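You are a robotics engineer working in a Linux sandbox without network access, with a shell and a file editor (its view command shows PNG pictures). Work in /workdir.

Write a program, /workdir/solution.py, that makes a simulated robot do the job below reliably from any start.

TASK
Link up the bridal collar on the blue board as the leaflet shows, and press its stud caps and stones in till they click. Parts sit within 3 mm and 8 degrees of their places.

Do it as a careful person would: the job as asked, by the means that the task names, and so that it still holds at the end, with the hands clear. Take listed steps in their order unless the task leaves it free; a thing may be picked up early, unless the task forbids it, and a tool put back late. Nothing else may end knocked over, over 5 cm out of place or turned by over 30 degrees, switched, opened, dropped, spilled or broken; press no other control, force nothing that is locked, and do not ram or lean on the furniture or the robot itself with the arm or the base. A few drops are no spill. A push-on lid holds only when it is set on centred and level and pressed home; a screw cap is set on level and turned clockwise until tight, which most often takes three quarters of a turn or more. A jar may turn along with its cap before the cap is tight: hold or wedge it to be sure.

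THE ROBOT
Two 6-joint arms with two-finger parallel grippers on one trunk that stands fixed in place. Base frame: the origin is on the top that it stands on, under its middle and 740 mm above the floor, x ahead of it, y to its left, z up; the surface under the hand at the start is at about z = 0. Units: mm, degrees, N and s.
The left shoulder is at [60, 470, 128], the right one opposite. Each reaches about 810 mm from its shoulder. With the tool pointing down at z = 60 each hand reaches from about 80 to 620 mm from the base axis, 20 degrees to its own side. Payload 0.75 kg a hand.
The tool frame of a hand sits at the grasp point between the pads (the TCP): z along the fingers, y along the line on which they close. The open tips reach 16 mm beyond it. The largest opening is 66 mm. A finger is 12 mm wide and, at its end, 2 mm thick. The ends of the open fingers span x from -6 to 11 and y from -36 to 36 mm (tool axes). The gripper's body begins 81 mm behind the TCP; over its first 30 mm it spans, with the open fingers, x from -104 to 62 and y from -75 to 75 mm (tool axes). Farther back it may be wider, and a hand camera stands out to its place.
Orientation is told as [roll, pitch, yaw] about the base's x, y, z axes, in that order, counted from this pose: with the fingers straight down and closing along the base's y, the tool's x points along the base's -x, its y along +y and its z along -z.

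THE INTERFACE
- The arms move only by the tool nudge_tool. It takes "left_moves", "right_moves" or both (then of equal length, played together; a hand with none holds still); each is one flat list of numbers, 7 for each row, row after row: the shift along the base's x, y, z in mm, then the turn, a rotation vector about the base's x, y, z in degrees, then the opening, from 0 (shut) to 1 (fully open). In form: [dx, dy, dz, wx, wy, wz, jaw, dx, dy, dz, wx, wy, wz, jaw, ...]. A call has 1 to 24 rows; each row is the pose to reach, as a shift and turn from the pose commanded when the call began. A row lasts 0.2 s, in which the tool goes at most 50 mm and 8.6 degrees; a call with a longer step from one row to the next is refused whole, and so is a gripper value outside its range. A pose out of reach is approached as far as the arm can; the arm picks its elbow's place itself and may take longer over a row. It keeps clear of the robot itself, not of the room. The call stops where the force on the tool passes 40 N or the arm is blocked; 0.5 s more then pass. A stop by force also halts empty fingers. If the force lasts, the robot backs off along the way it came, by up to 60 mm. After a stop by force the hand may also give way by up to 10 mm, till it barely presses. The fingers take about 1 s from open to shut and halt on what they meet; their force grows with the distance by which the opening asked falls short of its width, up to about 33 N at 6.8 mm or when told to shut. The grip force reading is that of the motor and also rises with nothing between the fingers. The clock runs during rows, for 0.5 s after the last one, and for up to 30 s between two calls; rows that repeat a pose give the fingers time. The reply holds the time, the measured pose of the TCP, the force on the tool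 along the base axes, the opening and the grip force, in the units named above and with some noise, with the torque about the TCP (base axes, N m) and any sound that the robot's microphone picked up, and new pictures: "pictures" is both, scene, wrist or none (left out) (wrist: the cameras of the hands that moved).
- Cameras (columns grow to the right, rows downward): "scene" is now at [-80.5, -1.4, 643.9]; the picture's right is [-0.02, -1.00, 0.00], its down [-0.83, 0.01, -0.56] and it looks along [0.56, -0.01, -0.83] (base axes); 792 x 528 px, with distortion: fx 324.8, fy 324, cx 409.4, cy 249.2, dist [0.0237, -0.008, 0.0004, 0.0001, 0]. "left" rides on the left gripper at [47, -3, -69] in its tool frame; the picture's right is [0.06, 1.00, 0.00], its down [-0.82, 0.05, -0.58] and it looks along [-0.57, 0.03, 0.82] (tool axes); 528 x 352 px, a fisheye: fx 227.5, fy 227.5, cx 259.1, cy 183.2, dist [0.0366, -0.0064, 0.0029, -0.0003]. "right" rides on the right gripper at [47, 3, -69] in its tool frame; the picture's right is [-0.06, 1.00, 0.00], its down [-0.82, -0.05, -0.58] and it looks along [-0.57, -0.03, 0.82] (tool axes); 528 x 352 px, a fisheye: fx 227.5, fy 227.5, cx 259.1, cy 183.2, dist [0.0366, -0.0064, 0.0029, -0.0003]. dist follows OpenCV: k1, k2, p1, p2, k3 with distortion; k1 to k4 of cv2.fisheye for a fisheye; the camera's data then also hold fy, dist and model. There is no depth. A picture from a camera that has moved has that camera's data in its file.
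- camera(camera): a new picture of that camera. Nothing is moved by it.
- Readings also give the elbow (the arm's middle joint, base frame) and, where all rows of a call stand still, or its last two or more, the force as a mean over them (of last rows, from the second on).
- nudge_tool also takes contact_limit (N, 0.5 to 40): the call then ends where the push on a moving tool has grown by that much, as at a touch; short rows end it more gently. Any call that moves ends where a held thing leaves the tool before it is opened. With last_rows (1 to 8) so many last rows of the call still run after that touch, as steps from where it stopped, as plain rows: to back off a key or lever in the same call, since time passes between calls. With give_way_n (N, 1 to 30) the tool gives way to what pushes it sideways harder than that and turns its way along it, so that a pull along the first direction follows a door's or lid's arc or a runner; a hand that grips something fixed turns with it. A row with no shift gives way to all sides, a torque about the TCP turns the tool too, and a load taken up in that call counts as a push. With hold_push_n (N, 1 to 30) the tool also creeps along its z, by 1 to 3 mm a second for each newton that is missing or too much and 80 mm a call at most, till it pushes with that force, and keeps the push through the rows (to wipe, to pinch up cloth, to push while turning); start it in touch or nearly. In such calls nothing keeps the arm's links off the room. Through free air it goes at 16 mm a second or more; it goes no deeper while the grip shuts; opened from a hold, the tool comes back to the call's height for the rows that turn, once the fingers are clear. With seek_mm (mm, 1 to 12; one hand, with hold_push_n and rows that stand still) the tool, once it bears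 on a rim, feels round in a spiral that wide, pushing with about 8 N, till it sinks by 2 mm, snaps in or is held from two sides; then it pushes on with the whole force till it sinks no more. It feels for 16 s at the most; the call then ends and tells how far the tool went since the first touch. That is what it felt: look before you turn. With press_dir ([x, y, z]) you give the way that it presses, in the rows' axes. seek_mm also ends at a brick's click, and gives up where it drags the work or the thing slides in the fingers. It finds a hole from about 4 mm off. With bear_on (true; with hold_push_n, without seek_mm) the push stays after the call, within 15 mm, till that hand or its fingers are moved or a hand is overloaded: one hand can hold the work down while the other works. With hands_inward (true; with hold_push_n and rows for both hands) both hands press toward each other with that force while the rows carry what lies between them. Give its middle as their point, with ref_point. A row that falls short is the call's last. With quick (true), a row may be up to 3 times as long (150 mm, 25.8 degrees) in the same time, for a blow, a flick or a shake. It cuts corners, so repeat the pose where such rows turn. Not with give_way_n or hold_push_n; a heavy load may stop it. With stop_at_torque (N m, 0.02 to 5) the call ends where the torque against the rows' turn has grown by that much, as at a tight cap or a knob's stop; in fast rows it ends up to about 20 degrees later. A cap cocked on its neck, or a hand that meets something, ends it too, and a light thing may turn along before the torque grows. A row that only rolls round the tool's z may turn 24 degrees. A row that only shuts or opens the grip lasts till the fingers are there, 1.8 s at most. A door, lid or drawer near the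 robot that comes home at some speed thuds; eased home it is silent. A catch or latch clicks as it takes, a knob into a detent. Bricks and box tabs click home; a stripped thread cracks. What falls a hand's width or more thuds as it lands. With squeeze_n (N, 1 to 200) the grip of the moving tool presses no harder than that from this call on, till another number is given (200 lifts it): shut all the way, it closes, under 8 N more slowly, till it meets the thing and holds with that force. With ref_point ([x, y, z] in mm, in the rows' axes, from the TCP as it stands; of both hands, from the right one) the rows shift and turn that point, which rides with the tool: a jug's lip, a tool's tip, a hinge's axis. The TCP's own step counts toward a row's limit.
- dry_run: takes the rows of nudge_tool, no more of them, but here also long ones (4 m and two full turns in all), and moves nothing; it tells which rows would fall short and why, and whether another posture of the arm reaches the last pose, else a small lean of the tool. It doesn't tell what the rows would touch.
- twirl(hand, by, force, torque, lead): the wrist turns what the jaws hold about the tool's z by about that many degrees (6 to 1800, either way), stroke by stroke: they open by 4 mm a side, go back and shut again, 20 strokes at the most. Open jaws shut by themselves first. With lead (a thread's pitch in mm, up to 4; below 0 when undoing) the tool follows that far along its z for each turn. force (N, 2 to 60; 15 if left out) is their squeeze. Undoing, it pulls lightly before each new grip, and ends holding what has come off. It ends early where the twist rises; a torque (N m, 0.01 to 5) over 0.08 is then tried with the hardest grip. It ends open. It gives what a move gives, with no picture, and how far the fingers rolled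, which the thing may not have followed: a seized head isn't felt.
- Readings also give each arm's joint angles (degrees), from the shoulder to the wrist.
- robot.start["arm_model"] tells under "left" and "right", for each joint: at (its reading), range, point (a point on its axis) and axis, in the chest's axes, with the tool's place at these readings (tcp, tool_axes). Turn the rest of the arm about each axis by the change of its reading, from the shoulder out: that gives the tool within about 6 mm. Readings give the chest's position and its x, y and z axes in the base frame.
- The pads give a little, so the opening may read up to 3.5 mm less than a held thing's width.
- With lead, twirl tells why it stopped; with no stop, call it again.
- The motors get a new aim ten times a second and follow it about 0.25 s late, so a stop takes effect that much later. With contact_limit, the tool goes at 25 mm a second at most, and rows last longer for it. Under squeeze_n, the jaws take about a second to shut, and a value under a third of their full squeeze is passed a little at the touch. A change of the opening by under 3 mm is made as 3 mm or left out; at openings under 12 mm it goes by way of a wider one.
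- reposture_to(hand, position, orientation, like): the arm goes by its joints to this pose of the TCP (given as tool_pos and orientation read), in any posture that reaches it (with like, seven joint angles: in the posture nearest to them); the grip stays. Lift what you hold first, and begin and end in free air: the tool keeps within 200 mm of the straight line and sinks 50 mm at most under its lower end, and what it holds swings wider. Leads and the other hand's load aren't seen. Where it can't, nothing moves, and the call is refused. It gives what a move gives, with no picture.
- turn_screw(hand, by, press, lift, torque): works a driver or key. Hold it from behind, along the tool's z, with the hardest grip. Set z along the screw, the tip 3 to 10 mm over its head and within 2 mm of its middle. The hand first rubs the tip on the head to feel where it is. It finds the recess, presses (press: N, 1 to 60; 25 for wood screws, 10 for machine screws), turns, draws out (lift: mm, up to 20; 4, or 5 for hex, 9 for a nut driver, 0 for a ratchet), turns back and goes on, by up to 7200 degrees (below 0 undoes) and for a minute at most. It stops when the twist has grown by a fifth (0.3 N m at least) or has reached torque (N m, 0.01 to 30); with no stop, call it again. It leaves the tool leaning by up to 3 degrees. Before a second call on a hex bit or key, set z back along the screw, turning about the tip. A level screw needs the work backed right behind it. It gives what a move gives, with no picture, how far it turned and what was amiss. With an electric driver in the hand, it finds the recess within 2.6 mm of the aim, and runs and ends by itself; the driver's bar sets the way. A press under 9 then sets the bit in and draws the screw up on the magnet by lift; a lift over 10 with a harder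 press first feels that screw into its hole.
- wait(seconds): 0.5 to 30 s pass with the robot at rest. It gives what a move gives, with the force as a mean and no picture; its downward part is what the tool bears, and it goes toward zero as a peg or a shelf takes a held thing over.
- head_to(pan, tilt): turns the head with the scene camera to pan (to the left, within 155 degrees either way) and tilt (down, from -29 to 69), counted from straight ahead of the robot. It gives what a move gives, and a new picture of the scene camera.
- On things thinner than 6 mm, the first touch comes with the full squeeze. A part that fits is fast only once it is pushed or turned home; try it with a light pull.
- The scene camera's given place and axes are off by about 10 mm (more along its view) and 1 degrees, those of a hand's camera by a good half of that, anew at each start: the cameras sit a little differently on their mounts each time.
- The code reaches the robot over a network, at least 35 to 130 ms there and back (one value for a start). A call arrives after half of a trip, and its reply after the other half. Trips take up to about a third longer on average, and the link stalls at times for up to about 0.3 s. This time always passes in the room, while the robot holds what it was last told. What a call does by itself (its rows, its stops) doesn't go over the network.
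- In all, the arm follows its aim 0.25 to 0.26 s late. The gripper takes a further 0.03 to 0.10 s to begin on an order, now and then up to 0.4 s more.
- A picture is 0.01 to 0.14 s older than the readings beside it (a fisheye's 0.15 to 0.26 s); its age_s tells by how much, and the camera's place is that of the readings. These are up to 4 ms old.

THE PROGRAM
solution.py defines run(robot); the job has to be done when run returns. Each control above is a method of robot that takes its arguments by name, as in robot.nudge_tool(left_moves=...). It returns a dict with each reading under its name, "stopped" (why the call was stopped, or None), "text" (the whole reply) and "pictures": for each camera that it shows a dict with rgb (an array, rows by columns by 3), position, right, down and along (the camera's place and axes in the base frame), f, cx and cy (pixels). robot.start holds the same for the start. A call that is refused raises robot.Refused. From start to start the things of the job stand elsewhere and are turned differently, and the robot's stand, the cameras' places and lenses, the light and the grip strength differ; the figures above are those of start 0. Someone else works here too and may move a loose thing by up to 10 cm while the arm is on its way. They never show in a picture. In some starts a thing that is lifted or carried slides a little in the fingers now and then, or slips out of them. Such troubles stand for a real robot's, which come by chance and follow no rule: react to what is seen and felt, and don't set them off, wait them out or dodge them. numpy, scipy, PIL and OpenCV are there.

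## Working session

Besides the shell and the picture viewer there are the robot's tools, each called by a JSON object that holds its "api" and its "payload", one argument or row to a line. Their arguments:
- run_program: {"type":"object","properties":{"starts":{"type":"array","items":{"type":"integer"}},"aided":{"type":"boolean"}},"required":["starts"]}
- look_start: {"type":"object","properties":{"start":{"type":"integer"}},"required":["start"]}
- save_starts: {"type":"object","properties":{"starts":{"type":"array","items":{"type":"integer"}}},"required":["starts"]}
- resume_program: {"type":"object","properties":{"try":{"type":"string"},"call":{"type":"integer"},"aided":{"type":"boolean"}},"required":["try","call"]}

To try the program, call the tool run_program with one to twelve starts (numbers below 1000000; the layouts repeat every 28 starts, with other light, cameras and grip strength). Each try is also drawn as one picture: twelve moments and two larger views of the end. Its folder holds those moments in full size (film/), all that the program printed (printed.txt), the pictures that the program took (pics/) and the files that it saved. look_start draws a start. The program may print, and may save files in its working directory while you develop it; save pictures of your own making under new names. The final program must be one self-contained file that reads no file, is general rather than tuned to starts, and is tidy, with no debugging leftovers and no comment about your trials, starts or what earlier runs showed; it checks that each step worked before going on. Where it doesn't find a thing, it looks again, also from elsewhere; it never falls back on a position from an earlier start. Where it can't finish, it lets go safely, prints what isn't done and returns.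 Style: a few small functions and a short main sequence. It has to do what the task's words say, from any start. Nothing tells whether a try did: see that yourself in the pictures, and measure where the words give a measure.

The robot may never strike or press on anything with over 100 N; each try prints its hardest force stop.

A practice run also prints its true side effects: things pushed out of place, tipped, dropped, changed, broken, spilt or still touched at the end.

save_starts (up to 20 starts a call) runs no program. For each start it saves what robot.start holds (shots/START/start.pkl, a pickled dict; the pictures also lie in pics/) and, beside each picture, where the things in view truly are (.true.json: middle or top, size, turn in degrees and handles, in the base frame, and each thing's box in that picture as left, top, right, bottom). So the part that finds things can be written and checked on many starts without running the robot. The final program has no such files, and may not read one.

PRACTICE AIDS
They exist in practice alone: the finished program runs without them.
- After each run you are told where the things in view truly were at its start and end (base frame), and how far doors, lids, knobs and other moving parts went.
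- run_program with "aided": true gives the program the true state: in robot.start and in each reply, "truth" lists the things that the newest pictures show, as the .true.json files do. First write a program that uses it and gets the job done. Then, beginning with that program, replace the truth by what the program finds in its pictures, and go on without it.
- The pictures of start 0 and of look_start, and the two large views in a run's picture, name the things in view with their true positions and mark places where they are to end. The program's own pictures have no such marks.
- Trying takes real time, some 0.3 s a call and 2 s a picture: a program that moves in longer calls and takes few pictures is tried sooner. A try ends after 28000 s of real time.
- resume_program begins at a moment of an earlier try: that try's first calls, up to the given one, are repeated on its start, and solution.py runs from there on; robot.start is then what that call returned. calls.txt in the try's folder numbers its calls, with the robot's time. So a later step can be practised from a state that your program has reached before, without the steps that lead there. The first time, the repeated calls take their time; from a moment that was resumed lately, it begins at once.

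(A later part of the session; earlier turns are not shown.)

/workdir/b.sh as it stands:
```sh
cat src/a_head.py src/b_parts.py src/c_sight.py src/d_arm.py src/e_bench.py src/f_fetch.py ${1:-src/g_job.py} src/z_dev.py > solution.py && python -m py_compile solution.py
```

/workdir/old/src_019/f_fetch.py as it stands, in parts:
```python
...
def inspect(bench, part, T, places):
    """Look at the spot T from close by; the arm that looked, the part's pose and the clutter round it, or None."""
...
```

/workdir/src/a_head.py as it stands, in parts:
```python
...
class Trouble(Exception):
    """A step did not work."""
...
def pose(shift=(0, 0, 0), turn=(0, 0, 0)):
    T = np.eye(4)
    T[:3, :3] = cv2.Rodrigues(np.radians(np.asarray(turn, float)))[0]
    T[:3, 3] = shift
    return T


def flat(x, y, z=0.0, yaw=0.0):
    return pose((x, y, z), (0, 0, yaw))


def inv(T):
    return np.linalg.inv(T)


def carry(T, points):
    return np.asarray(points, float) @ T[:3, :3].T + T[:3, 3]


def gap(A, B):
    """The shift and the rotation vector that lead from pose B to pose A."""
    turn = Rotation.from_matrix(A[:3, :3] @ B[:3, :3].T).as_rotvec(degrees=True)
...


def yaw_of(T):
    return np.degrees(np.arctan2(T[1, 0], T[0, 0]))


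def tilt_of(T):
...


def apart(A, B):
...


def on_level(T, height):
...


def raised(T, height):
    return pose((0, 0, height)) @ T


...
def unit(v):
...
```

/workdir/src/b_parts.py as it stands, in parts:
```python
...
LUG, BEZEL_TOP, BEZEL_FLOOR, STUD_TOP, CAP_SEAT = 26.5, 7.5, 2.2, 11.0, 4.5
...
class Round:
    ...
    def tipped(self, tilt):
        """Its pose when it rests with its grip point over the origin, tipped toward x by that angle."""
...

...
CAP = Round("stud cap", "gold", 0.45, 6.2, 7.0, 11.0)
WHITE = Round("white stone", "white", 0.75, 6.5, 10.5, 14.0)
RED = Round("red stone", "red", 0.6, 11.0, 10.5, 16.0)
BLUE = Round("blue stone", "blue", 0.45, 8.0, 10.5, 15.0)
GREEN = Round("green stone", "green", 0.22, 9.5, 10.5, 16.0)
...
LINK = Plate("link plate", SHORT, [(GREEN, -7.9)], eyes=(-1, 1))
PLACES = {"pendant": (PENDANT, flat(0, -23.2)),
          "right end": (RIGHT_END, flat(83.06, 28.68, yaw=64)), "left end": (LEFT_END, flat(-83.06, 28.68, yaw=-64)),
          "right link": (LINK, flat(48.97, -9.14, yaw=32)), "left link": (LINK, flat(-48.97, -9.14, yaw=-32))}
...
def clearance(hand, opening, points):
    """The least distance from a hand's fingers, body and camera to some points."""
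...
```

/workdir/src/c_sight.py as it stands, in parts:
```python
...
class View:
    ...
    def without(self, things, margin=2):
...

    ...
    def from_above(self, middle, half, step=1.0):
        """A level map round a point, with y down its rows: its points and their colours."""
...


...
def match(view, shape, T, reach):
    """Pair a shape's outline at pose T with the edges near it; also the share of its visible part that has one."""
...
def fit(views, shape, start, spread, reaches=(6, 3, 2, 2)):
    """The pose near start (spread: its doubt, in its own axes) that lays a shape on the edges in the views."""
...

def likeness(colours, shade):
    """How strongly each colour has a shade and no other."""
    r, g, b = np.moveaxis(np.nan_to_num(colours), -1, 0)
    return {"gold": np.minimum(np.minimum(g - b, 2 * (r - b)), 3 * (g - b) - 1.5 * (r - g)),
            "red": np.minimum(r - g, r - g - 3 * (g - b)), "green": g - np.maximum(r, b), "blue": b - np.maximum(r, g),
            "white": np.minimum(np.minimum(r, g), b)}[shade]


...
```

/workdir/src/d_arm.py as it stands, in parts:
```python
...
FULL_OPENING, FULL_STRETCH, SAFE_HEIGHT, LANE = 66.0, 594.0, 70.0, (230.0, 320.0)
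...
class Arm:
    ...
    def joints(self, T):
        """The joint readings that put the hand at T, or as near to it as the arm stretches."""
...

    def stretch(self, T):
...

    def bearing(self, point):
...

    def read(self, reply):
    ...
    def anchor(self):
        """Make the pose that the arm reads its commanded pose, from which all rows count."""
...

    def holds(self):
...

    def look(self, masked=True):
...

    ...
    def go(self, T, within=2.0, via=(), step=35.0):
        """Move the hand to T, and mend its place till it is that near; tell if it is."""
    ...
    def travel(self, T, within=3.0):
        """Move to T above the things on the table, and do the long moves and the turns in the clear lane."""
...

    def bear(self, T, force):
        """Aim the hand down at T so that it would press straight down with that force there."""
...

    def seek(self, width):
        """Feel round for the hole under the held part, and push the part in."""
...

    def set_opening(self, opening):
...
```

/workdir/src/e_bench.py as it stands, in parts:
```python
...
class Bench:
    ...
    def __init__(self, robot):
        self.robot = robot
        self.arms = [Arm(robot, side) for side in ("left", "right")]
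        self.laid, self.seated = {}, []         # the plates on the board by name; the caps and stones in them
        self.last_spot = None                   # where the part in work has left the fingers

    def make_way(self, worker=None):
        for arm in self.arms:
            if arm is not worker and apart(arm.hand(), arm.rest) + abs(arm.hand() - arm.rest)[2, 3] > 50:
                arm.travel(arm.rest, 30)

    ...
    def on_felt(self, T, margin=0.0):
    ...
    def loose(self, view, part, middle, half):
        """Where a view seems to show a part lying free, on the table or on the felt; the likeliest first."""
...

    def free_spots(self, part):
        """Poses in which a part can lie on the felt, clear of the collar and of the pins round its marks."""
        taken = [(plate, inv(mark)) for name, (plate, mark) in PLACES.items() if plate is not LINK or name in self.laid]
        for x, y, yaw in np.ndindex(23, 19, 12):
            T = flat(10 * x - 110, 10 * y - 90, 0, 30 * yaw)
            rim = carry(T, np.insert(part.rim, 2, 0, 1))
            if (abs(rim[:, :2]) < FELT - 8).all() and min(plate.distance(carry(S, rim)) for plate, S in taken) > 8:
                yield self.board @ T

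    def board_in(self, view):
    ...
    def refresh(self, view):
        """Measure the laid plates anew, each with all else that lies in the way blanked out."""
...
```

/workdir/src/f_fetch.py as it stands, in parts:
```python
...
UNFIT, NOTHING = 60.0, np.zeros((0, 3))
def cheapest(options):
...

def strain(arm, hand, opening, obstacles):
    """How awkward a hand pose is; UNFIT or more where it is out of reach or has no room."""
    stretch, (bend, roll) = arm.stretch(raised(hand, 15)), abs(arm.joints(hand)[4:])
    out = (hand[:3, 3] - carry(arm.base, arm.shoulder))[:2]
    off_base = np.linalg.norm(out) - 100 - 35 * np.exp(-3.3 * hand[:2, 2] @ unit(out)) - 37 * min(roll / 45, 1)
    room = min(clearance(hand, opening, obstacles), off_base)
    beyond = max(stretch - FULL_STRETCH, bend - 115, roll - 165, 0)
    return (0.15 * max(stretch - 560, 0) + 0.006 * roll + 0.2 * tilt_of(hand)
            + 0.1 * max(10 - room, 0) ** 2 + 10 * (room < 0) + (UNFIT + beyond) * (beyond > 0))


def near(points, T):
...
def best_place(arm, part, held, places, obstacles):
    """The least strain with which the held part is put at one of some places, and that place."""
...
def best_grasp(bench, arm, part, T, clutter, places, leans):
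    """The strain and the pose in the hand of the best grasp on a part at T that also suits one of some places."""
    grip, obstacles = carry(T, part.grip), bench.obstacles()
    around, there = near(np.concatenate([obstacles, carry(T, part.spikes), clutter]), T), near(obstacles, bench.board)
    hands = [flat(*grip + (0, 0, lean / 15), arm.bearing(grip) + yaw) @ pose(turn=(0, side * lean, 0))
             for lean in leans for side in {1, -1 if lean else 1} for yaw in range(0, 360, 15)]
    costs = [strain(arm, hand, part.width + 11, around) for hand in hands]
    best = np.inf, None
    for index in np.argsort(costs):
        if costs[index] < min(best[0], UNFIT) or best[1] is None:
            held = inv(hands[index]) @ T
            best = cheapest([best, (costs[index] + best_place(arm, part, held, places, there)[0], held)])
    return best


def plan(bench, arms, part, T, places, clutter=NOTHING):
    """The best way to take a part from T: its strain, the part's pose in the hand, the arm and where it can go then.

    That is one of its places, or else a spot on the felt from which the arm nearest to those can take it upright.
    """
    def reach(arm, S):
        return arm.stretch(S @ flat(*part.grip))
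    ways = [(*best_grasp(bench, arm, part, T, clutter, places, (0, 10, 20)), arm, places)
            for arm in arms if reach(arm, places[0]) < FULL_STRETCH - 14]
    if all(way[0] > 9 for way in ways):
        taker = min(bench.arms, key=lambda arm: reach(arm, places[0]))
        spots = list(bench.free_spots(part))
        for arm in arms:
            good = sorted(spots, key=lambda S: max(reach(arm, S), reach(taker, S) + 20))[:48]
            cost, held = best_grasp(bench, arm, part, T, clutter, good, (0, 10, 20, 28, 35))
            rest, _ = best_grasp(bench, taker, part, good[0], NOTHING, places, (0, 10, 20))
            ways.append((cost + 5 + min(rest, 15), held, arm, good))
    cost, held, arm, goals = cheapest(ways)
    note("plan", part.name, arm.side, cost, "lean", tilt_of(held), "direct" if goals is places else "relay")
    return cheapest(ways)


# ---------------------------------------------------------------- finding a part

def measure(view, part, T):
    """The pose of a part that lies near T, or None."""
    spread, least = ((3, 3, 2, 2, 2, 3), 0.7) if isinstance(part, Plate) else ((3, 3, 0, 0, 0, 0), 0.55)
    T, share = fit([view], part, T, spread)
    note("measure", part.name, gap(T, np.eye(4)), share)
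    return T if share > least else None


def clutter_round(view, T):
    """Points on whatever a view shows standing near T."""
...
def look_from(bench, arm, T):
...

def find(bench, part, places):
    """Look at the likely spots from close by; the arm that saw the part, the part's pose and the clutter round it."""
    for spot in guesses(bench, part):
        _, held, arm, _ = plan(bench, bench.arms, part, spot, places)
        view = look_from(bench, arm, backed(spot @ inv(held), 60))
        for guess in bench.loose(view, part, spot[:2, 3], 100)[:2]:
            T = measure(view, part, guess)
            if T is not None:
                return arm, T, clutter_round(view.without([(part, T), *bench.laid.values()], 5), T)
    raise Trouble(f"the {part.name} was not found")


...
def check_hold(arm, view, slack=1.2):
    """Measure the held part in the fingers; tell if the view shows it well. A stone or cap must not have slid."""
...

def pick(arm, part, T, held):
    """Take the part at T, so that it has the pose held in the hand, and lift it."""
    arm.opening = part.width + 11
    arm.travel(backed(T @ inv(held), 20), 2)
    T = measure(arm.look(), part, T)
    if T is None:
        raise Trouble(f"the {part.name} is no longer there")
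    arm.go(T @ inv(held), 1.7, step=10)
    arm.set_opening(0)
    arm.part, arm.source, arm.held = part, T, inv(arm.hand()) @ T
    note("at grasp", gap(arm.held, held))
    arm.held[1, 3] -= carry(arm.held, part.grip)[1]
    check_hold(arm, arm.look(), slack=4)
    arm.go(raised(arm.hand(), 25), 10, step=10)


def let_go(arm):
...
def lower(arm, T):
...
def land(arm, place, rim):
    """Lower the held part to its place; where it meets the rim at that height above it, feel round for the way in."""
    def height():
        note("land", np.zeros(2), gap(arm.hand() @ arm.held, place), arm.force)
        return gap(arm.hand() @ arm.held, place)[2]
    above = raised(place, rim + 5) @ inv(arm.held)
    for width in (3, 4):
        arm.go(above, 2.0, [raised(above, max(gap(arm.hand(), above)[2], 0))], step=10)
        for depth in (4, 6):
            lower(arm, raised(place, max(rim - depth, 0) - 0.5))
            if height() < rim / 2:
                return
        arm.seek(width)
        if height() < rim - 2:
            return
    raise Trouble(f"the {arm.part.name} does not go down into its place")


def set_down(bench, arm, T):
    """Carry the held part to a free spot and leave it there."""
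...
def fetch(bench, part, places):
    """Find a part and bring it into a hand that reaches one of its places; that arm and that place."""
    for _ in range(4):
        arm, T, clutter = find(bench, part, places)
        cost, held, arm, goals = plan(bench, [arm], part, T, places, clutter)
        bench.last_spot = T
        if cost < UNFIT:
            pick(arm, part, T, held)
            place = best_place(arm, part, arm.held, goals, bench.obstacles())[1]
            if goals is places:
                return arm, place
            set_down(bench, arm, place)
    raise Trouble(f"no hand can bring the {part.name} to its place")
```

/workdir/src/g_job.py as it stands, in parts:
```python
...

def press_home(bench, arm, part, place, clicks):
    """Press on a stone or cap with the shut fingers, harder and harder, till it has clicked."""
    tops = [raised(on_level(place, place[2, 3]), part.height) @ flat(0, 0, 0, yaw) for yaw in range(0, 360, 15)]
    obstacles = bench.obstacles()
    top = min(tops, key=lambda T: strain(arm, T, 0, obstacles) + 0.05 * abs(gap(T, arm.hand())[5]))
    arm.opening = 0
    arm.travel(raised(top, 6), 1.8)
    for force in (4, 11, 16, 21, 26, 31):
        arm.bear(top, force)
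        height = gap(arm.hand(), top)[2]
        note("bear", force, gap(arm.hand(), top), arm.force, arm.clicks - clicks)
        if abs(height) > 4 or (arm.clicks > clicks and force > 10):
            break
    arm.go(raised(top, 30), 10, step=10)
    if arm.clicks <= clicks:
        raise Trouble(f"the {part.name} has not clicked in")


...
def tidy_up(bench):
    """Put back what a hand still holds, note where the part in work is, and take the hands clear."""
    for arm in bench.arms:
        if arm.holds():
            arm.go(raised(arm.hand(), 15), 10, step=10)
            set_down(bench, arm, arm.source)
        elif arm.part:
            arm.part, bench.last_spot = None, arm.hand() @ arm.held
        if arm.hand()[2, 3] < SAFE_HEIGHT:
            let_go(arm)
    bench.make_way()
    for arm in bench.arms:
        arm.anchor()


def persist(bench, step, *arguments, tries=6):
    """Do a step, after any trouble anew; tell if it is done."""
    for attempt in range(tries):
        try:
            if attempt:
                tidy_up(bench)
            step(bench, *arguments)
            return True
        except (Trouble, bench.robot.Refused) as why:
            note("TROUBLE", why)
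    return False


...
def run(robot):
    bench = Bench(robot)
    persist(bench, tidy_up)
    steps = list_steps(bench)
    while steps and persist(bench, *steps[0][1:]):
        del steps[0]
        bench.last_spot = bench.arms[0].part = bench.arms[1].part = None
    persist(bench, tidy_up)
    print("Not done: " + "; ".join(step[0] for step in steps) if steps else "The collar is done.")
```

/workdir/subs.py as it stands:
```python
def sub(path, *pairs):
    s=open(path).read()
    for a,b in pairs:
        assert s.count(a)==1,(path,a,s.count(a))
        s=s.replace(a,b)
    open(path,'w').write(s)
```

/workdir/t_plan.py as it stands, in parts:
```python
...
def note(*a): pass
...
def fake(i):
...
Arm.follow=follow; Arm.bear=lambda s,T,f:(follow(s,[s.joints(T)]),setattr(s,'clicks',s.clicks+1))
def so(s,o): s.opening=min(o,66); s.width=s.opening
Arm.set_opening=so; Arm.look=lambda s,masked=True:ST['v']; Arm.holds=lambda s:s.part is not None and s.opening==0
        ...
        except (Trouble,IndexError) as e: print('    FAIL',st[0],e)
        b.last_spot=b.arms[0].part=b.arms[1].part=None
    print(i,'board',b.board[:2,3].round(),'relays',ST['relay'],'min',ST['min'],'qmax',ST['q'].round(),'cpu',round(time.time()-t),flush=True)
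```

```bash
cd /workdir && cp -r src old/src_025 && cat > ed.py <<'E'
from subs import sub
sub('src/a_head.py', ("np.degrees(np.arctan2(T[1, 0], T[0, 0]))", "np.degrees(np.arctan2(-T[0, 1], T[1, 1]))"),
 ("def raised(T, height):", '''def spins(T, step=15):
    return [T @ flat(0, 0, 0, yaw) for yaw in range(0, 360, step)]


def raised(T, height):'''))
sub('src/c_sight.py', ("def likeness(colours, shade):", '''def posture(view, part, T):
    """The pose of a stone or cap near T, upright or toppled, from a view straight down on it."""
    def agreement(S):
        _, points, pixels, normals, _ = match(view, part, S, 3)
        miss = ((pixels - view.pixels(carry(S, points))) * normals).sum(1)
        return np.exp(-2 * (miss - np.median(miss)) ** 2).sum() if len(miss) else 0
    standing = fit([view], part, T, (3, 3, 2, 0, 0, 0))[0]
    lying = [fit([view], part, S @ part.tipped(90), (2, 3, 3, 10, 0, 0), (4, 2, 2))[0]
             for S in spins(on_level(standing, T[2, 3]), 20)]
    best = max([standing] + lying, key=agreement)
    points, colours = view.from_above(carry(standing, (0, 0, part.height - 2)), part.radius, 0.5)
    out = np.linalg.norm(points[..., :2] - standing[:2, 3], axis=-1) / part.radius
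    gleam = colours[out < 0.45].mean() - colours[abs(out - 0.78) < 0.08].mean()      # only the dome shines
    tilt = 90 if best is not standing else 180 if gleam < 0.09 else 0
    note("posture", part.name, tilt, agreement(standing), agreement(best), gleam)
    return flat(*carry(best, part.grip)[:2], T[2, 3], yaw_of(best)) @ part.tipped(tilt)


def likeness(colours, shade):'''))
sub('src/e_bench.py', ('''        self.last_spot = None                   # where the part in work has left the fingers
''', '''        self.last_spot = None                   # where the part in work has left the fingers
        self.fallen = set()                     # the kinds of part of which one may have toppled

    def clicked(self):
        return sum(arm.clicks for arm in self.arms) > 0
'''),
('''    def free_spots(self, part):
        """Poses in which a part can lie on the felt, clear of the collar and of the pins round its marks."""
        taken = [(plate, inv(mark)) for name, (plate, mark) in PLACES.items() if plate is not LINK or name in self.laid]
''', '''    def free_spots(self, part, distance):
        """The nearest poses in which a part can lie on the felt, clear of the collar and the pins round its marks."""
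        taken = [(plate, inv(mark)) for name, (plate, mark) in PLACES.items() if plate is not LINK or name in self.laid]
        spots = []
'''),
('''                yield self.board @ T
''', '''                spots.append(self.board @ T)
        return sorted(spots, key=distance)[:48]
'''))
sub('src/f_fetch.py',
("beyond = max(stretch - FULL_STRETCH, bend - 115, roll - 165, 0)", "beyond = max(stretch - FULL_STRETCH, bend - 115, roll - 165, tilt_of(hand) - 42, 0)"),
('''    hands = [flat(*grip + (0, 0, lean / 15), arm.bearing(grip) + yaw) @ pose(turn=(0, side * lean, 0))
             for lean in leans for side in {1, -1 if lean else 1} for yaw in range(0, 360, 15)]
''', '''    hands = [S @ pose((0, 0, -1.5 if toppled(T) else lean / 15), (0, side * lean, 0))
             for lean in leans for side in {1, -1 if lean else 1}
             for S in spins(flat(*grip, yaw_of(T)), 180 if toppled(T) else 15)]
'''),
('''def strain(arm,''', '''def toppled(T):
    return tilt_of(T) > 45


def strain(arm,'''),
('''        spots = list(bench.free_spots(part))
        for arm in arms:
            good = sorted(spots, key=lambda S: max(reach(arm, S), reach(taker, S) + 20))[:48]
''', '''        for arm in arms:
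            good = bench.free_spots(part, lambda S: max(reach(arm, S), reach(taker, S) + 20))
'''),
('''# ---------------------------------------------------------------- finding a part
''', '''def plan_righting(bench, part, T, clutter):
    """As plan, for a toppled stone or cap: the hand takes it leaning one way and puts it down leaning the other.

    Where there is no room for that, it is first carried to the felt as it lies.
    """
    ways, tilt = [], tilt_of(T)
    for arm in bench.arms:
        spots = bench.free_spots(part, arm.stretch)
        for S, turn in itertools.product(spins(T, 45 if tilt > 135 else 360), (70, 0)):
            goals = [spot @ part.tipped(tilt - turn) for spot in spots]
            cost, held = best_grasp(bench, arm, part, S, clutter, goals, [35] if turn else [0, 20, 35])
            ways.append((cost + 20 * (turn == 0), held @ inv(S) @ T, arm, [goal @ inv(S) @ T for goal in goals]))
    cost, held, arm, goals = cheapest(ways)
    note("RIGHTING", part.name, arm.side, cost, tilt, tilt_of(goals[0]))
    return cheapest(ways)


# ---------------------------------------------------------------- finding a part
'''),
('''    spread, least = ((3, 3, 2, 2, 2, 3), 0.7) if isinstance(part, Plate) else ((3, 3, 0, 0, 0, 0), 0.55)
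''', '''    level = np.r_[3 - 3 * abs(T[2, :3]), 8 * abs(T[2, :2]), 0]
    spread, least = ((3, 3, 2, 2, 2, 3), 0.7) if isinstance(part, Plate) else (level, 0.55)
'''),
('''def find(bench, part, places):
''', '''def inspect(bench, arm, view, part, T):
    """A view and the pose in it of a part that seems to lie at T; one that may have toppled is seen from above."""
    if isinstance(part, Round) and part in bench.fallen:
        lean, obstacles = pose(turn=(0, 14, 0)), near(bench.obstacles(), T)
        hands = [S @ pose((0, 0, 122) - (lean @ arm.mount)[:3, 3]) @ lean for S in spins(T)]
        cost, hand = cheapest((strain(arm, hand, FULL_OPENING, obstacles), hand) for hand in hands)
        if cost < 30:
            view = look_from(bench, arm, hand)
            T = posture(view, part, (bench.loose(view, part, T[:2, 3], 25) + [T])[0])
    return view, measure(view, part, T)


def find(bench, part, places):
'''),
('''            T = measure(view, part, guess)
            if T is not None:
                return arm, T, clutter_round(view.without([(part, T), *bench.laid.values()], 5), T)
''', '''            close, T = inspect(bench, arm, view, part, guess)
            if T is not None:
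                return arm, T, clutter_round(close.without([(part, T), *bench.laid.values()], 5), guess)
'''),
('''def pick(arm, part, T, held):
''', '''def pick(arm, part, T, held, by_sight=True):
'''),
('''    T = measure(arm.look(), part, T)
    if T is None:
''', '''    if by_sight and (T := measure(arm.look(), part, T)) is None:
'''),
('''            if height() < rim / 2:
                return
        arm.seek(width)
        if height() < rim - 2:
''', '''            if height() < rim / 2 or arm.clicks:
                return
        arm.seek(width)
        if height() < rim - 2 or arm.clicks:
'''),
('''    for _ in range(4):
        arm, T, clutter = find(bench, part, places)
        cost, held, arm, goals = plan(bench, [arm], part, T, places, clutter)
        bench.last_spot = T
        if cost < UNFIT:
            pick(arm, part, T, held)
''', '''    righted = False
    for _ in range(6):
        arm, T, clutter = find(bench, part, places)
        if righted and tilt_of(T) > 135:                    # what was stood on its base cannot rest on its dome
            T = T @ inv(part.tipped(180))
        cost, held, arm, goals = (plan_righting(bench, part, T, clutter) if toppled(T)
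                                  else plan(bench, [arm], part, T, places, clutter))
        bench.last_spot, righted = T, not toppled(goals[0])
        if cost < UNFIT:
            bench.make_way(arm)
            pick(arm, part, T, held)
'''))
s=open('src/g_job.py').read()
a=s.index('def press_home'); b=s.index('def persist')
s=s[:a]+'''def set_on(bench, name, part, seat):
    """Fetch a stone or cap and leave it on its seat in a laid plate; the arm that has done it."""
    arm, place = fetch(bench, part, spins(bench.laid[name][1] @ seat))
    aside = 30 * unit((carry(bench.board, (0, 70, 0)) - place[:3, 3])[:2])
    hovers = [pose((*shift, 22)) @ place @ inv(arm.held) for shift in (aside, (0, 0))]
    for hover in hovers if clearance(hovers[0], 0, bench.leaflets) > 5 else hovers[1:]:
        arm.travel(hover, 2)
        view = arm.look()
        seen = check_hold(arm, view)
        bench.refresh(view.without([(part, arm.hand() @ arm.held)]))
        if seen:
            break
    place = flat(*(bench.laid[name][1] @ seat)[:3, 3], yaw_of(place))
    land(arm, place, STUD_TOP - CAP_SEAT if part is CAP else BEZEL_TOP - BEZEL_FLOOR)
    let_go(arm)
    return arm


def press_home(bench, arm, part, place):
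    """Press on a stone or cap with the shut fingers, harder and harder till it clicks; how far it then stands out."""
    obstacles = bench.obstacles()
    top = min(spins(raised(place, part.height)),
              key=lambda T: strain(arm, T, 0, obstacles) + 0.05 * abs(gap(T, arm.hand())[5]))
    arm.opening = 0
    arm.travel(raised(top, 6), 1.8)
    for force in (4, 11, 16, 21, 26, 31):
        arm.bear(raised(top, -2 * (force > 20)), force)
        height = gap(arm.hand(), top)[2]
        note("bear", force, gap(arm.hand(), top), arm.force, bench.clicked())
        if not -3 < height < 4 or (bench.clicked() and force > 10):
            break
    arm.go(raised(top, 30), 10, step=10)
    return height


def take_off(bench, arm, part, T):
    """Move a stone or cap that sits askew on its seat to a free spot."""
    spots = bench.free_spots(part, arm.stretch)
    pick(arm, part, T, best_grasp(bench, arm, part, T, NOTHING, spots, (0, 10, 20))[1], by_sight=False)
    set_down(bench, arm, best_place(arm, part, arm.held, spots, bench.obstacles())[1])


def press_in(bench, name, part, seat):
    """Bring a stone or cap to its seat, unless it has left the fingers right there, and press it home."""
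    place = bench.laid[name][1] @ seat
    if bench.last_spot is not None and apart(bench.last_spot, place) < 8:
        arm = min(bench.arms, key=lambda arm: arm.stretch(place))
    else:
        arm = set_on(bench, name, part, seat)
        place = bench.laid[name][1] @ seat
    height = press_home(bench, arm, part, place)
    if not bench.clicked():
        bench.fallen.add(part)
        arm.part, bench.last_spot = None, place @ flat(0, 10)
        if height > -3:
            take_off(bench, arm, part, raised(place, max(height, 2)))
        raise Trouble(f"the {part.name} has not clicked in")
    bench.seated.append((part, place))


def tidy_up(bench):
    """Put back what a hand still holds, note where the part in work is, and take the hands clear."""
    for arm in bench.arms:
        bench.fallen.add(arm.part)
        if arm.holds() and not bench.clicked():
            arm.go(raised(arm.hand(), 15), 10, step=10)
            set_down(bench, arm, arm.source)
        elif arm.part:
            arm.part, bench.last_spot = None, arm.hand() @ arm.held
        if arm.hand()[2, 3] < SAFE_HEIGHT:
            let_go(arm)
    bench.make_way()
    for arm in bench.arms:
        arm.anchor()


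'''+s[b:]
s=s.replace('''        bench.last_spot = bench.arms[0].part = bench.arms[1].part = None
''','''        for arm in bench.arms:
            bench.last_spot, arm.part, arm.clicks = None, None, 0
''').replace("arm.bear(raised(top, -2 * (force > 20)), force)","arm.bear(top, force)")
open('src/g_job.py','w').write(s)
E
python ed.py && sh b.sh && echo ok
```

```text
ok
```

```bash
cd /workdir && python - <<'E'
from subs import sub
sub('t_plan.py',("b.last_spot=b.arms[0].part=b.arms[1].part=None","b.last_spot=b.arms[0].part=b.arms[1].part=None; b.arms[0].clicks=b.arms[1].clicks=0"),
("def so(s,o)","Arm.seek=lambda s,w:None\ndef so(s,o)"))
E
(python t_plan.py 0 14 > v/p1.txt 2>&1 &) ; python t_plan.py 14 28 > v/p2.txt 2>&1; sleep 5; cat v/p1.txt v/p2.txt | cut -c1-200
```

```text
     white stone [ 281. -170.    0.] right 34.9 lean 0 direct
0 board [258. -40.] relays 2 min (15, 'lay the left end', 'left', array([489., 216.,  70.])) qmax [ 88.  44. 156.   0.  94. 111.] cpu 9
1 board [253. -32.] relays 3 min (5, 'press in a white stone on the pendant', 'right', array([ 392., -131.,   20.])) qmax [ 76.  47. 158.   9. 103. 130.] cpu 10
2 board [258. -24.] relays 2 min (8, 'press in a stud cap on the right end', 'right', array([ 411., -144.,    5.])) qmax [ 96.  52. 156.  10. 102. 163.] cpu 8
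3 board [246. -31.] relays 2 min (4, 'press in a stud cap on the pendant', 'right', array([ 408., -196.,   14.])) qmax [103.  52. 150.  21. 102. 154.] cpu 12
4 board [258. -24.] relays 3 min (5, 'press in a stud cap on the left end', 'right', array([ 383., -165.,    4.])) qmax [ 88.  47. 148.   0. 101. 130.] cpu 11
     white stone [86.  3.  0.] right 16.1 lean 20 direct
5 board [260.   8.] relays 2 min (2, 'press in a white stone on the pendant', 'right', array([86.,  3., 24.])) qmax [ 98.  52. 148.  20. 105. 163.] cpu 16
     red stone [ 553. -317.    0.] right 21.7 lean 28 relay
6 board [312. -46.] relays 3 min (8, 'press in a red stone on the pendant', 'right', array([ 553., -317.,   17.])) qmax [ 82.  52. 151.  35. 108.  94.] cpu 14
7 board [303. -34.] relays 3 min (12, 'press in a stud cap on the right end', 'right', array([ 429., -197.,   13.])) qmax [ 78.  50. 153.   9. 101. 158.] cpu 12
8 board [291. -91.] relays 2 min (2, 'lay the pendant', 'right', array([120., 114.,  70.])) qmax [ 85.  52. 158.  18.  97. 150.] cpu 13
9 board [256. -17.] relays 2 min (3, 'press in a blue stone on the right end', 'right', array([ 474., -266.,   15.])) qmax [ 87.  52. 157.  10. 100. 145.] cpu 8
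10 board [204. -62.] relays 1 min (5, 'press in a white stone on the pendant', 'left', array([354.,  31.,   6.])) qmax [110.  54. 153.  12. 107. 154.] cpu 5
11 board [325. -67.] relays 4 min (3, 'press in a stud cap on the pendant', 'right', array([ 558., -364.,   70.])) qmax [ 80.  52. 158.  23. 108. 117.] cpu 12
12 board [296. -80.] relays 1 min (4, 'press in a white stone on the pendant', 'right', array([ 452., -131.,    7.])) qmax [ 87.  52. 139.  20. 107. 131.] cpu 8
     green stone [ 70. -35.   0.] right 20.1 lean 28 relay
13 board [262. -25.] relays 4 min (1, 'press in a green stone on the left link', 'right', array([ 70., -35.,  17.])) qmax [ 84.  52. 152.  39. 101. 106.] cpu 15
14 board [263.  14.] relays 3 min (6, 'press in a stud cap on the pendant', 'right', array([105.,  -4.,   5.])) qmax [ 93.  52. 151.  25.  98. 168.] cpu 14
15 board [256. -31.] relays 3 min (10, 'lay the pendant', 'left', array([ 55., 115.,  70.])) qmax [ 90.  46. 151.  20. 105. 144.] cpu 10
16 board [298. -85.] relays 3 min (9, 'press in a stud cap on the pendant', 'right', array([ 446., -230.,    6.])) qmax [ 92.  46. 155.  22.  93. 131.] cpu 8
17 board [300. -28.] relays 3 min (6, 'press in a blue stone on the right end', 'right', array([ 443., -198.,    7.])) qmax [ 89.  53. 149.  18. 107. 145.] cpu 11
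18 board [ 309. -101.] relays 2 min (6, 'press in a green stone on the left link', 'right', array([ 454., -132.,    6.])) qmax [101.  52. 153.   9. 108. 131.] cpu 7
19 board [259. -38.] relays 2 min (3, 'press in a stud cap on the pendant', 'right', array([ 438., -298.,    5.])) qmax [107.  50. 152.  23. 104. 152.] cpu 15
20 board [249.   9.] relays 2 min (8, 'press in a blue stone on the left end', 'left', array([392.,  99.,   7.])) qmax [ 93.  49. 157.  10.  93. 156.] cpu 13
     stud cap [ 527. -362.    0.] right 23.4 lean 35 relay
21 board [283. -73.] relays 4 min (7, 'lay the right link', 'left', array([ 34., 115.,  70.])) qmax [106.  55. 158.  40. 102. 153.] cpu 14
22 board [294. -75.] relays 3 min (18, 'lay the left end', 'left', array([440., 234.,   4.])) qmax [ 82.  52. 152.   1. 103. 116.] cpu 10
     blue stone [ 100. -367.    0.] right 22.0 lean 28 relay
23 board [262. -38.] relays 3 min (4, 'press in a stud cap on the pendant', 'right', array([403., -96.,   4.])) qmax [102.  44. 148.  11. 100. 160.] cpu 9
24 board [ 272. -127.] relays 3 min (8, 'lay the left end', 'left', array([456.,  99.,   4.])) qmax [ 92.  50. 156.   1. 102. 140.] cpu 9
25 board [257.   6.] relays 3 min (6, 'press in a blue stone on the right end', 'right', array([ 393., -111.,    6.])) qmax [ 99.  45. 154.  12. 108. 136.] cpu 11
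26 board [ 288. -174.] relays 1 min (5, 'press in a green stone on the right link', 'right', array([ 431., -344.,    6.])) qmax [ 91.  52. 154.  27. 104. 158.] cpu 11
     left end plate [455.  68.   0.] left 16.4 lean 20 relay
     white stone [ 526. -475.    0.] right 19.4 lean 28 relay
27 board [ 302. -194.] relays 3 min (3, 'lay the left end', 'left', array([447.,  68.,  13.])) qmax [ 81.  49. 157.  35. 101. 168.] cpu 14
```

```bash
cd /workdir && cat > t10.py <<'E'
import sys
exec(open('t_plan.py').read().split("if __name__")[0])
rng=np.random.default_rng(0)
for i in (0,6,10,18,27):
    b,th=fake(i); b.laid={n:(p,b.board@m) for n,(p,m) in PLACES.items()}
    b.seated=[(p,T@s) for pl,T in b.laid.values() for p,s in pl.studs]
    out=[]; t=time.time()
    for k in range(14):
        part=[CAP,WHITE,RED,BLUE,GREEN][k%5]; tilt=90 if k%3 else 180
        while 1:
            T=flat(rng.uniform(120,420),rng.uniform(-380,200),0,rng.uniform(0,360))
            if b.on_felt(T,-8): T=raised(T,16); break
            if not b.on_felt(T,22): break
        T=T@part.tipped(tilt); s=[]
        for r in range(4):
            c,held,arm,goals=plan_righting(b,part,T,NOTHING)
            if c>=UNFIT: s.append('X'); break
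            H=T@inv(held); G=best_place(arm,part,held,goals,b.obstacles())[1]
            s.append('%s%d>%d(%d/%d)'%(arm.side[0],c,round(tilt_of(G)),round(tilt_of(H)),round(tilt_of(G@inv(held)))))
            if tilt_of(G)<45: break
            g=carry(G,part.grip); T=flat(*g[:2],16,np.degrees(np.arctan2(G[1,2],G[0,2])) if tilt_of(G)<135 else 0)@part.tipped(90 if tilt_of(G)<135 else 180)
        out.append(' '.join(s))
    print(i,round(time.time()-t),' | '.join(out))
E
python t10.py
```

```text
0 28 r14>110(35/35) r16>20(35/35) | l20>90(0/0) l18>20(35/35) | r14>20(35/35) | l14>110(35/35) l15>20(35/35) | r14>20(35/35) | l23>90(0/0) l16>20(35/35) | r14>110(35/35) r15>20(35/35) | r57>20(35/35) | r24>90(0/0) r14>20(35/35) | l14>110(35/35) l14>20(35/35) | l20>90(0/0) l16>20(35/35) | l43>20(35/35) | r14>110(35/35) r20>90(0/0) r20>90(0/0) r20>90(0/0) | l14>20(35/35)
6 27 r14>110(35/35) r15>20(35/35) | r20>90(0/0) r17>20(35/35) | r20>90(0/0) r14>20(35/35) | r14>110(35/35) r16>20(35/35) | l20>90(0/0) l14>20(35/35) | l20>90(0/0) l16>20(35/35) | l14>110(35/35) r18>20(35/35) | r15>20(35/35) | r22>20(35/35) | r16>110(35/35) r15>20(35/35) | r16>20(35/35) | r14>20(35/35) | l14>110(35/35) l14>20(35/35) | l20>90(0/0) r16>20(35/35)
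10 40 r14>110(35/35) r16>20(35/35) | r29>90(0/0) r20>90(0/0) r20>90(0/0) r20>90(0/0) | l14>20(35/35) | l14>110(35/35) l20>90(0/0) l14>20(35/35) | r22>90(0/0) r20>90(0/0) r20>90(0/0) r20>90(0/0) | r16>20(35/35) | l19>110(35/35) l28>90(20/20) l14>20(35/35) | l14>20(35/35) | r19>20(35/35) | r14>110(35/35) r20>90(0/0) r20>90(0/0) r20>90(0/0) | r32>90(20/20) r20>90(0/0) r20>90(0/0) r20>90(0/0) | r20>90(0/0) r20>90(0/0) r20>90(0/0) r20>90(0/0) | r14>110(35/35) r20>90(0/0) r20>90(0/0) r20>90(0/0) | l23>90(0/0) l14>20(35/35)
18 34 l14>110(35/35) r20>90(0/0) r20>90(0/0) r20>90(0/0) | l14>20(35/35) | r14>20(35/35) | l14>110(35/35) r20>90(0/0) r20>90(0/0) r20>90(0/0) | r14>20(35/35) | r20>90(0/0) r20>90(0/0) r20>90(0/0) r20>90(0/0) | l14>110(35/35) r18>20(35/35) | r14>20(35/35) | l20>90(0/0) r15>20(35/35) | l14>110(35/35) r20>90(0/0) r20>90(0/0) r20>90(0/0) | l15>20(35/35) | r20>90(0/0) r20>90(0/0) r20>90(0/0) r20>90(0/0) | r14>110(35/35) r14>20(35/35) | r14>20(35/35)
27 39 r16>110(35/35) r20>90(0/0) r20>90(0/0) r20>90(0/0) | l14>20(35/35) | r22>90(0/0) r17>20(35/35) | r14>110(35/35) r20>90(0/0) r20>90(0/0) r20>90(0/0) | r26>90(0/0) r20>90(0/0) r20>90(0/0) r20>90(0/0) | r20>90(0/0) r20>90(0/0) r20>90(0/0) r20>90(0/0) | l14>110(35/35) r18>20(35/35) | r34>90(35/35) r20>90(0/0) r20>90(0/0) r20>90(0/0) | l15>20(35/35) | r14>110(35/35) r20>90(0/0) r20>90(0/0) r20>90(0/0) | r19>20(35/35) | l14>20(35/35) | r14>110(35/35) r20>90(0/0) r20>90(0/0) r20>90(0/0) | l14>20(35/35)
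```

```bash
cd /workdir && python - <<'E'
from subs import sub
sub('src/f_fetch.py',('''    for arm in bench.arms:
        spots = bench.free_spots(part, arm.stretch)
        for S, turn in itertools.product(spins(T, 45 if tilt > 135 else 360), (70, 0)):
            goals = [spot @ part.tipped(tilt - turn) for spot in spots]
''','''    for arm, turn in itertools.product(bench.arms, (70, 0)):
        tipped = part.tipped(tilt - turn)                   # if it is to stay toppled, its dome is turned to the arm
        goals = [spot @ tipped for spot in bench.free_spots(part, lambda S: arm.stretch(S @ tipped if toppled(tipped) else S))]
        for S in spins(T, 45 if tilt > 135 else 360):
'''))
E
python t10.py
```

```text
0 50 r14>110(35/35) r20>90(0/0) r14>20(35/35) | l20>90(0/0) l14>20(35/35) | r14>20(35/35) | l15>110(35/35) l15>20(35/35) | r14>20(35/35) | l23>90(0/0) l14>20(35/35) | r14>110(35/35) r20>90(0/0) r14>20(35/35) | r57>20(35/35) | r25>90(0/0) r14>20(35/35) | l14>110(35/35) l14>20(35/35) | l20>90(0/0) l14>20(35/35) | l43>20(35/35) | r14>110(35/35) r14>20(35/35) | l14>20(35/35)
6 48 r14>110(35/35) r14>20(35/35) | r20>90(0/0) r14>20(35/35) | r20>90(0/0) r14>20(35/35) | r14>110(35/35) r14>20(35/35) | l20>90(0/0) l14>20(35/35) | l21>90(0/0) l14>20(35/35) | l17>110(35/35) l14>20(35/35) | r15>20(35/35) | r22>20(35/35) | r16>110(35/35) r14>20(35/35) | r16>20(35/35) | r14>20(35/35) | l14>110(35/35) l15>20(35/35) | l20>90(0/0) l14>20(35/35)
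10 81 r14>110(35/35) r20>90(0/0) r20>90(0/0) r20>90(0/0) | r29>90(0/0) r20>90(0/0) r20>90(0/0) r20>90(0/0) | l14>20(35/35) | r14>110(35/35) r20>90(0/0) r20>90(0/0) r20>90(0/0) | r22>90(0/0) r20>90(0/0) r20>90(0/0) r20>90(0/0) | r16>20(35/35) | r19>110(35/35) r20>90(0/0) r20>90(0/0) r20>90(0/0) | l14>20(35/35) | r19>20(35/35) | r14>110(35/35) r20>90(0/0) r20>90(0/0) r20>90(0/0) | r32>90(20/20) r20>90(0/0) r20>90(0/0) r20>90(0/0) | r20>90(0/0) r20>90(0/0) r20>90(0/0) r20>90(0/0) | r14>110(35/35) r20>90(0/0) r20>90(0/0) r20>90(0/0) | l23>90(0/0) l14>20(35/35)
18 64 r17>110(35/35) r20>90(0/0) r20>90(0/0) r20>90(0/0) | l14>20(35/35) | r14>20(35/35) | r14>110(35/35) r14>20(35/35) | r14>20(35/35) | r20>90(0/0) r20>90(0/0) r20>90(0/0) r20>90(0/0) | r16>110(35/35) r20>90(0/0) r20>90(0/0) r20>90(0/0) | r14>20(35/35) | l20>90(0/0) l14>20(35/35) | l20>180(0/0) r14>110(35/35) r14>20(35/35) | l15>20(35/35) | r20>90(0/0) r20>90(0/0) r20>90(0/0) r20>90(0/0) | r14>110(35/35) r20>90(0/0) r14>20(35/35) | r14>20(35/35)
27 79 r16>110(35/35) r20>90(0/0) r20>90(0/0) r20>90(0/0) | l14>20(35/35) | r22>90(0/0) r20>90(0/0) r20>90(0/0) r20>90(0/0) | r14>110(35/35) r20>90(0/0) r20>90(0/0) r20>90(0/0) | r26>90(0/0) r20>90(0/0) r20>90(0/0) r20>90(0/0) | r20>90(0/0) r20>90(0/0) r20>90(0/0) r20>90(0/0) | r16>110(35/35) r20>90(0/0) r20>90(0/0) r20>90(0/0) | r34>90(35/35) r20>90(0/0) r20>90(0/0) r20>90(0/0) | l15>20(35/35) | r14>110(35/35) r20>90(0/0) r20>90(0/0) r20>90(0/0) | r19>20(35/35) | l14>20(35/35) | r14>110(35/35) r20>90(0/0) r20>90(0/0) r20>90(0/0) | l14>20(35/35)
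```

```bash
cd /workdir && cat > t11.py <<'E'
import sys
exec(open('t_plan.py').read().split("if __name__")[0])
b,th=fake(10); b.laid={n:(p,b.board@m) for n,(p,m) in PLACES.items()}
b.seated=[(p,T@s) for pl,T in b.laid.values() for p,s in pl.studs]
part=BLUE
for arm in b.arms:
  for S in b.free_spots(part,arm.stretch)[:48:24]:
    print(arm.side,S[:3,3],(inv(b.board)@S)[:2,3],np.linalg.norm((S[:3,3]-arm.shoulder)[:2]))
    for sgn in (1,-1):
        print('  ',sgn,[(yaw,round(strain(arm,H:=flat(*S[:2,3],22,arm.bearing(S[:3,3])+yaw)@pose(turn=(0,35*sgn,0)),27,b.obstacles())),round(clearance(H,27,b.obstacles())),*arm.joints(H)[3:].round().astype(int).tolist()) for yaw in range(0,360,45)])
E
python t11.py
```

```text
left [123.99  37.22  16.  ] [-100.  -80.] 437.4797141433585
   1 [(0, 12, 5, 0, 111, 0), (45, 7, 11, -20, 99, -33), (90, 8, 7, -35, 72, -58), (135, 8, 7, -51, 40, -83), (180, 84, 7, 0, 8, -180), (225, 76, -14, 51, 40, 83), (270, 865, -82, 35, 72, 58), (315, 272, -41, 20, 99, 33)]
   -1 [(0, 8, 7, 0, 9, 0), (45, 76, -14, 50, 40, -96), (90, 878, -83, 35, 72, -121), (135, 273, -41, 20, 99, -146), (180, 88, 4, 0, 111, -180), (225, 16, 1, -20, 99, 146), (270, 9, 6, -35, 72, 121), (315, 8, 8, -50, 40, 96)]
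left [153.99  37.34  16.  ] [-100.  -50.] 442.7520369744418
   1 [(0, 10, 7, 0, 113, 0), (45, 8, 7, -20, 100, -34), (90, 9, 6, -35, 73, -59), (135, 9, 7, -50, 40, -83), (180, 83, 10, 0, 9, -180), (225, 35, -3, 50, 40, 83), (270, 872, -82, 35, 73, 59), (315, 52, -9, 20, 100, 34)]
   -1 [(0, 7, 11, 0, 10, 0), (45, 35, -3, 50, 40, -95), (90, 859, -82, 35, 73, -120), (135, 53, -9, 20, 100, -146), (180, 88, 4, 0, 112, -180), (225, 8, 10, -20, 100, 146), (270, 9, 6, -35, 73, 120), (315, 8, 8, -50, 40, 95)]
right [ 124.74 -162.77   16.  ] [100. -80.] 313.9741793430728
   1 [(0, 12, 3, 0, 91, 0), (45, 878, -83, -18, 84, -25), (90, 7, 10, -36, 65, -47), (135, 9, 6, -57, 39, -68), (180, 520, 6, 0, 3, -180), (225, 8, 7, 57, 39, 68), (270, 8, 7, 36, 65, 47), (315, 7, 11, 18, 84, 25)]
   -1 [(0, 97, 6, 0, 4, 0), (45, 8, 7, 56, 39, -111), (90, 9, 7, 36, 65, -132), (135, 15, 2, 18, 84, -154), (180, 87, 4, 0, 91, -180), (225, 878, -83, -18, 84, 154), (270, 8, 11, -36, 65, 132), (315, 8, 7, -56, 39, 111)]
right [ 144.74 -162.7    16.  ] [100. -60.] 318.7726901834151
   1 [(0, 9, 5, 0, 91, 0), (45, 697, -72, -18, 84, -26), (90, 17, 0, -36, 65, -47), (135, 9, 6, -57, 39, -68), (180, 460, 10, 0, 3, -180), (225, 8, 7, 57, 39, 68), (270, 9, 6, 36, 65, 47), (315, 8, 7, 18, 84, 26)]
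   -1 [(0, 72, 10, 0, 4, 0), (45, 8, 8, 56, 39, -110), (90, 9, 6, 36, 65, -132), (135, 8, 11, 18, 84, -154), (180, 86, 4, 0, 91, -180), (225, 666, -70, -18, 84, 154), (270, 17, 0, -36, 65, 132), (315, 8, 7, -56, 39, 110)]
```

```bash
cd /workdir && python - <<'E'
from subs import sub
s=open('src/f_fetch.py').read()
a=s.index("    ways, tilt = [], tilt_of(T)"); b=s.index("    cost, held, arm, goals = cheapest(ways)\n    note(\"RIGHTING")
s=s[:a]+'''    ways, tilt, obstacles = [], tilt_of(T), near(bench.obstacles(), bench.board)
    for arm in bench.arms:
        spots = bench.free_spots(part, arm.stretch)
        roomy = sorted(spots, key=lambda S: min(strain(arm, hand, 30, obstacles)
                                                for hand in spins(S @ pose((0, 0, 6), (0, 35, 0)), 180)))[:16]
        for S, turn in itertools.product(spins(T, 45 if tilt > 135 else 360), (70, 0)):
            goals = [spot @ part.tipped(tilt - turn) for spot in (roomy if tilt - turn > 45 else spots)]
            cost, held = best_grasp(bench, arm, part, S, clutter, goals, [35] if turn else [0, 20, 35])
            ways.append((cost + 20 * (turn == 0), held @ inv(S) @ T, arm, [goal @ inv(S) @ T for goal in goals]))
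'''+s[b:]
s=s.replace("bend - 115, roll - 165,","bend - 115, 15 - bend, roll - 165,")
open('src/f_fetch.py','w').write(s)
E
python t10.py
```

```text
0 24 r14>110(35/35) r16>20(35/35) | l20>90(0/0) l15>20(35/35) | r14>20(35/35) | l14>110(35/35) l14>20(35/35) | r14>20(35/35) | l23>90(0/0) l14>20(35/35) | r14>110(35/35) r15>20(35/35) | r57>20(35/35) | r24>90(0/0) r14>20(35/35) | l14>110(35/35) l14>20(35/35) | l20>90(0/0) l16>20(35/35) | l43>20(35/35) | r14>110(35/35) r14>20(35/35) | l14>20(35/35)
6 24 r14>110(35/35) r15>20(35/35) | r20>90(0/0) r15>20(35/35) | r20>90(0/0) r14>20(35/35) | r14>110(35/35) r14>20(35/35) | l20>90(0/0) l14>20(35/35) | l20>90(0/0) l16>20(35/35) | l14>110(35/35) r15>20(35/35) | r15>20(35/35) | r22>20(35/35) | r16>110(35/35) r14>20(35/35) | r16>20(35/35) | r14>20(35/35) | l14>110(35/35) l14>20(35/35) | l20>90(0/0) l14>20(35/35)
10 24 r14>110(35/35) r16>20(35/35) | r29>90(0/0) r15>20(35/35) | l14>20(35/35) | r15>110(35/35) r15>20(35/35) | r22>90(0/0) r14>20(35/35) | r16>20(35/35) | r20>110(35/35) r16>20(35/35) | l14>20(35/35) | r19>20(35/35) | r14>110(35/35) r15>20(35/35) | r32>90(20/20) r16>20(35/35) | r20>90(0/0) r15>20(35/35) | r14>110(35/35) r14>20(35/35) | l23>90(0/0) l14>20(35/35)
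18 25 l14>110(35/35) l20>90(0/0) l16>20(35/35) | l14>20(35/35) | r14>20(35/35) | l14>110(35/35) r20>90(0/0) r14>20(35/35) | r14>20(35/35) | r20>90(0/0) r19>20(35/35) | l14>110(35/35) r20>90(0/0) r15>20(35/35) | r14>20(35/35) | l20>90(0/0) l14>20(35/35) | l14>110(35/35) r20>20(35/35) | l15>20(35/35) | r20>90(0/0) r15>20(35/35) | r14>110(35/35) r14>20(35/35) | r14>20(35/35)
27 25 r16>110(35/35) r16>20(35/35) | l14>20(35/35) | r22>90(0/0) r14>20(35/35) | r14>110(35/35) r14>20(35/35) | r26>90(0/0) r14>20(35/35) | r20>90(0/0) r16>20(35/35) | r16>110(35/35) r16>20(35/35) | r34>90(35/35) r14>20(35/35) | l15>20(35/35) | r14>110(35/35) r14>20(35/35) | r19>20(35/35) | l14>20(35/35) | r14>110(35/35) r14>20(35/35) | l14>20(35/35)
```

```bash
cd /workdir && cat > src/x_fault.py <<'E'

# ---- fault injection (development only)
_land, _done, _rng = land, {}, []


def land(arm, place, rim):
    if not _rng:
        _rng.append(np.random.default_rng(int(abs(place[1, 3]) * 100)))
    rng, key = _rng[0], tuple((place[:2, 3] / 8).round())
    first = not any(np.linalg.norm(place[:2, 3] - k) < 4 and p is arm.part for p, k in _done.values())
    _done[len(_done)] = arm.part, place[:2, 3]
    kind = rng.choice(['none', 'hover', 'rim', 'high'], p=[.4, .15, .2, .25]) if first else 'none'
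    if kind == 'none' or isinstance(arm.part, Plate):
        return _land(arm, place, rim)
    note("INJECT", arm.part.name, kind)
    a = rng.uniform(0, 6.28)
    if kind == 'hover':
        arm.go(raised(place, rng.uniform(12, 22)) @ inv(arm.held), 3)
    elif kind == 'rim':
        S = place @ flat(*rng.uniform(2.5, 5) * np.array([np.cos(a), np.sin(a)]))
        arm.go(raised(S, rim + 5) @ inv(arm.held), 2)
        lower(arm, raised(S, rim - 1))
        return
    else:
        G = pose((rng.uniform(-60, 0), rng.uniform(-120, 120), 45)) @ place @ inv(arm.held)
        G = min((G @ pose(turn=(0, s * 30, 0)) for s in (1, -1)), key=lambda H: strain(arm, H, 30, NOTHING.tolist() + [(0, 0, 100)]))
        arm.travel(G, 10)
    arm.set_opening(40)
    raise Trouble("injected")
E
cat > bf.sh <<'E'
cat src/g_job.py src/x_fault.py > v/main.py && sh b.sh v/main.py
E
sh bf.sh
```

```text
(no output)
```

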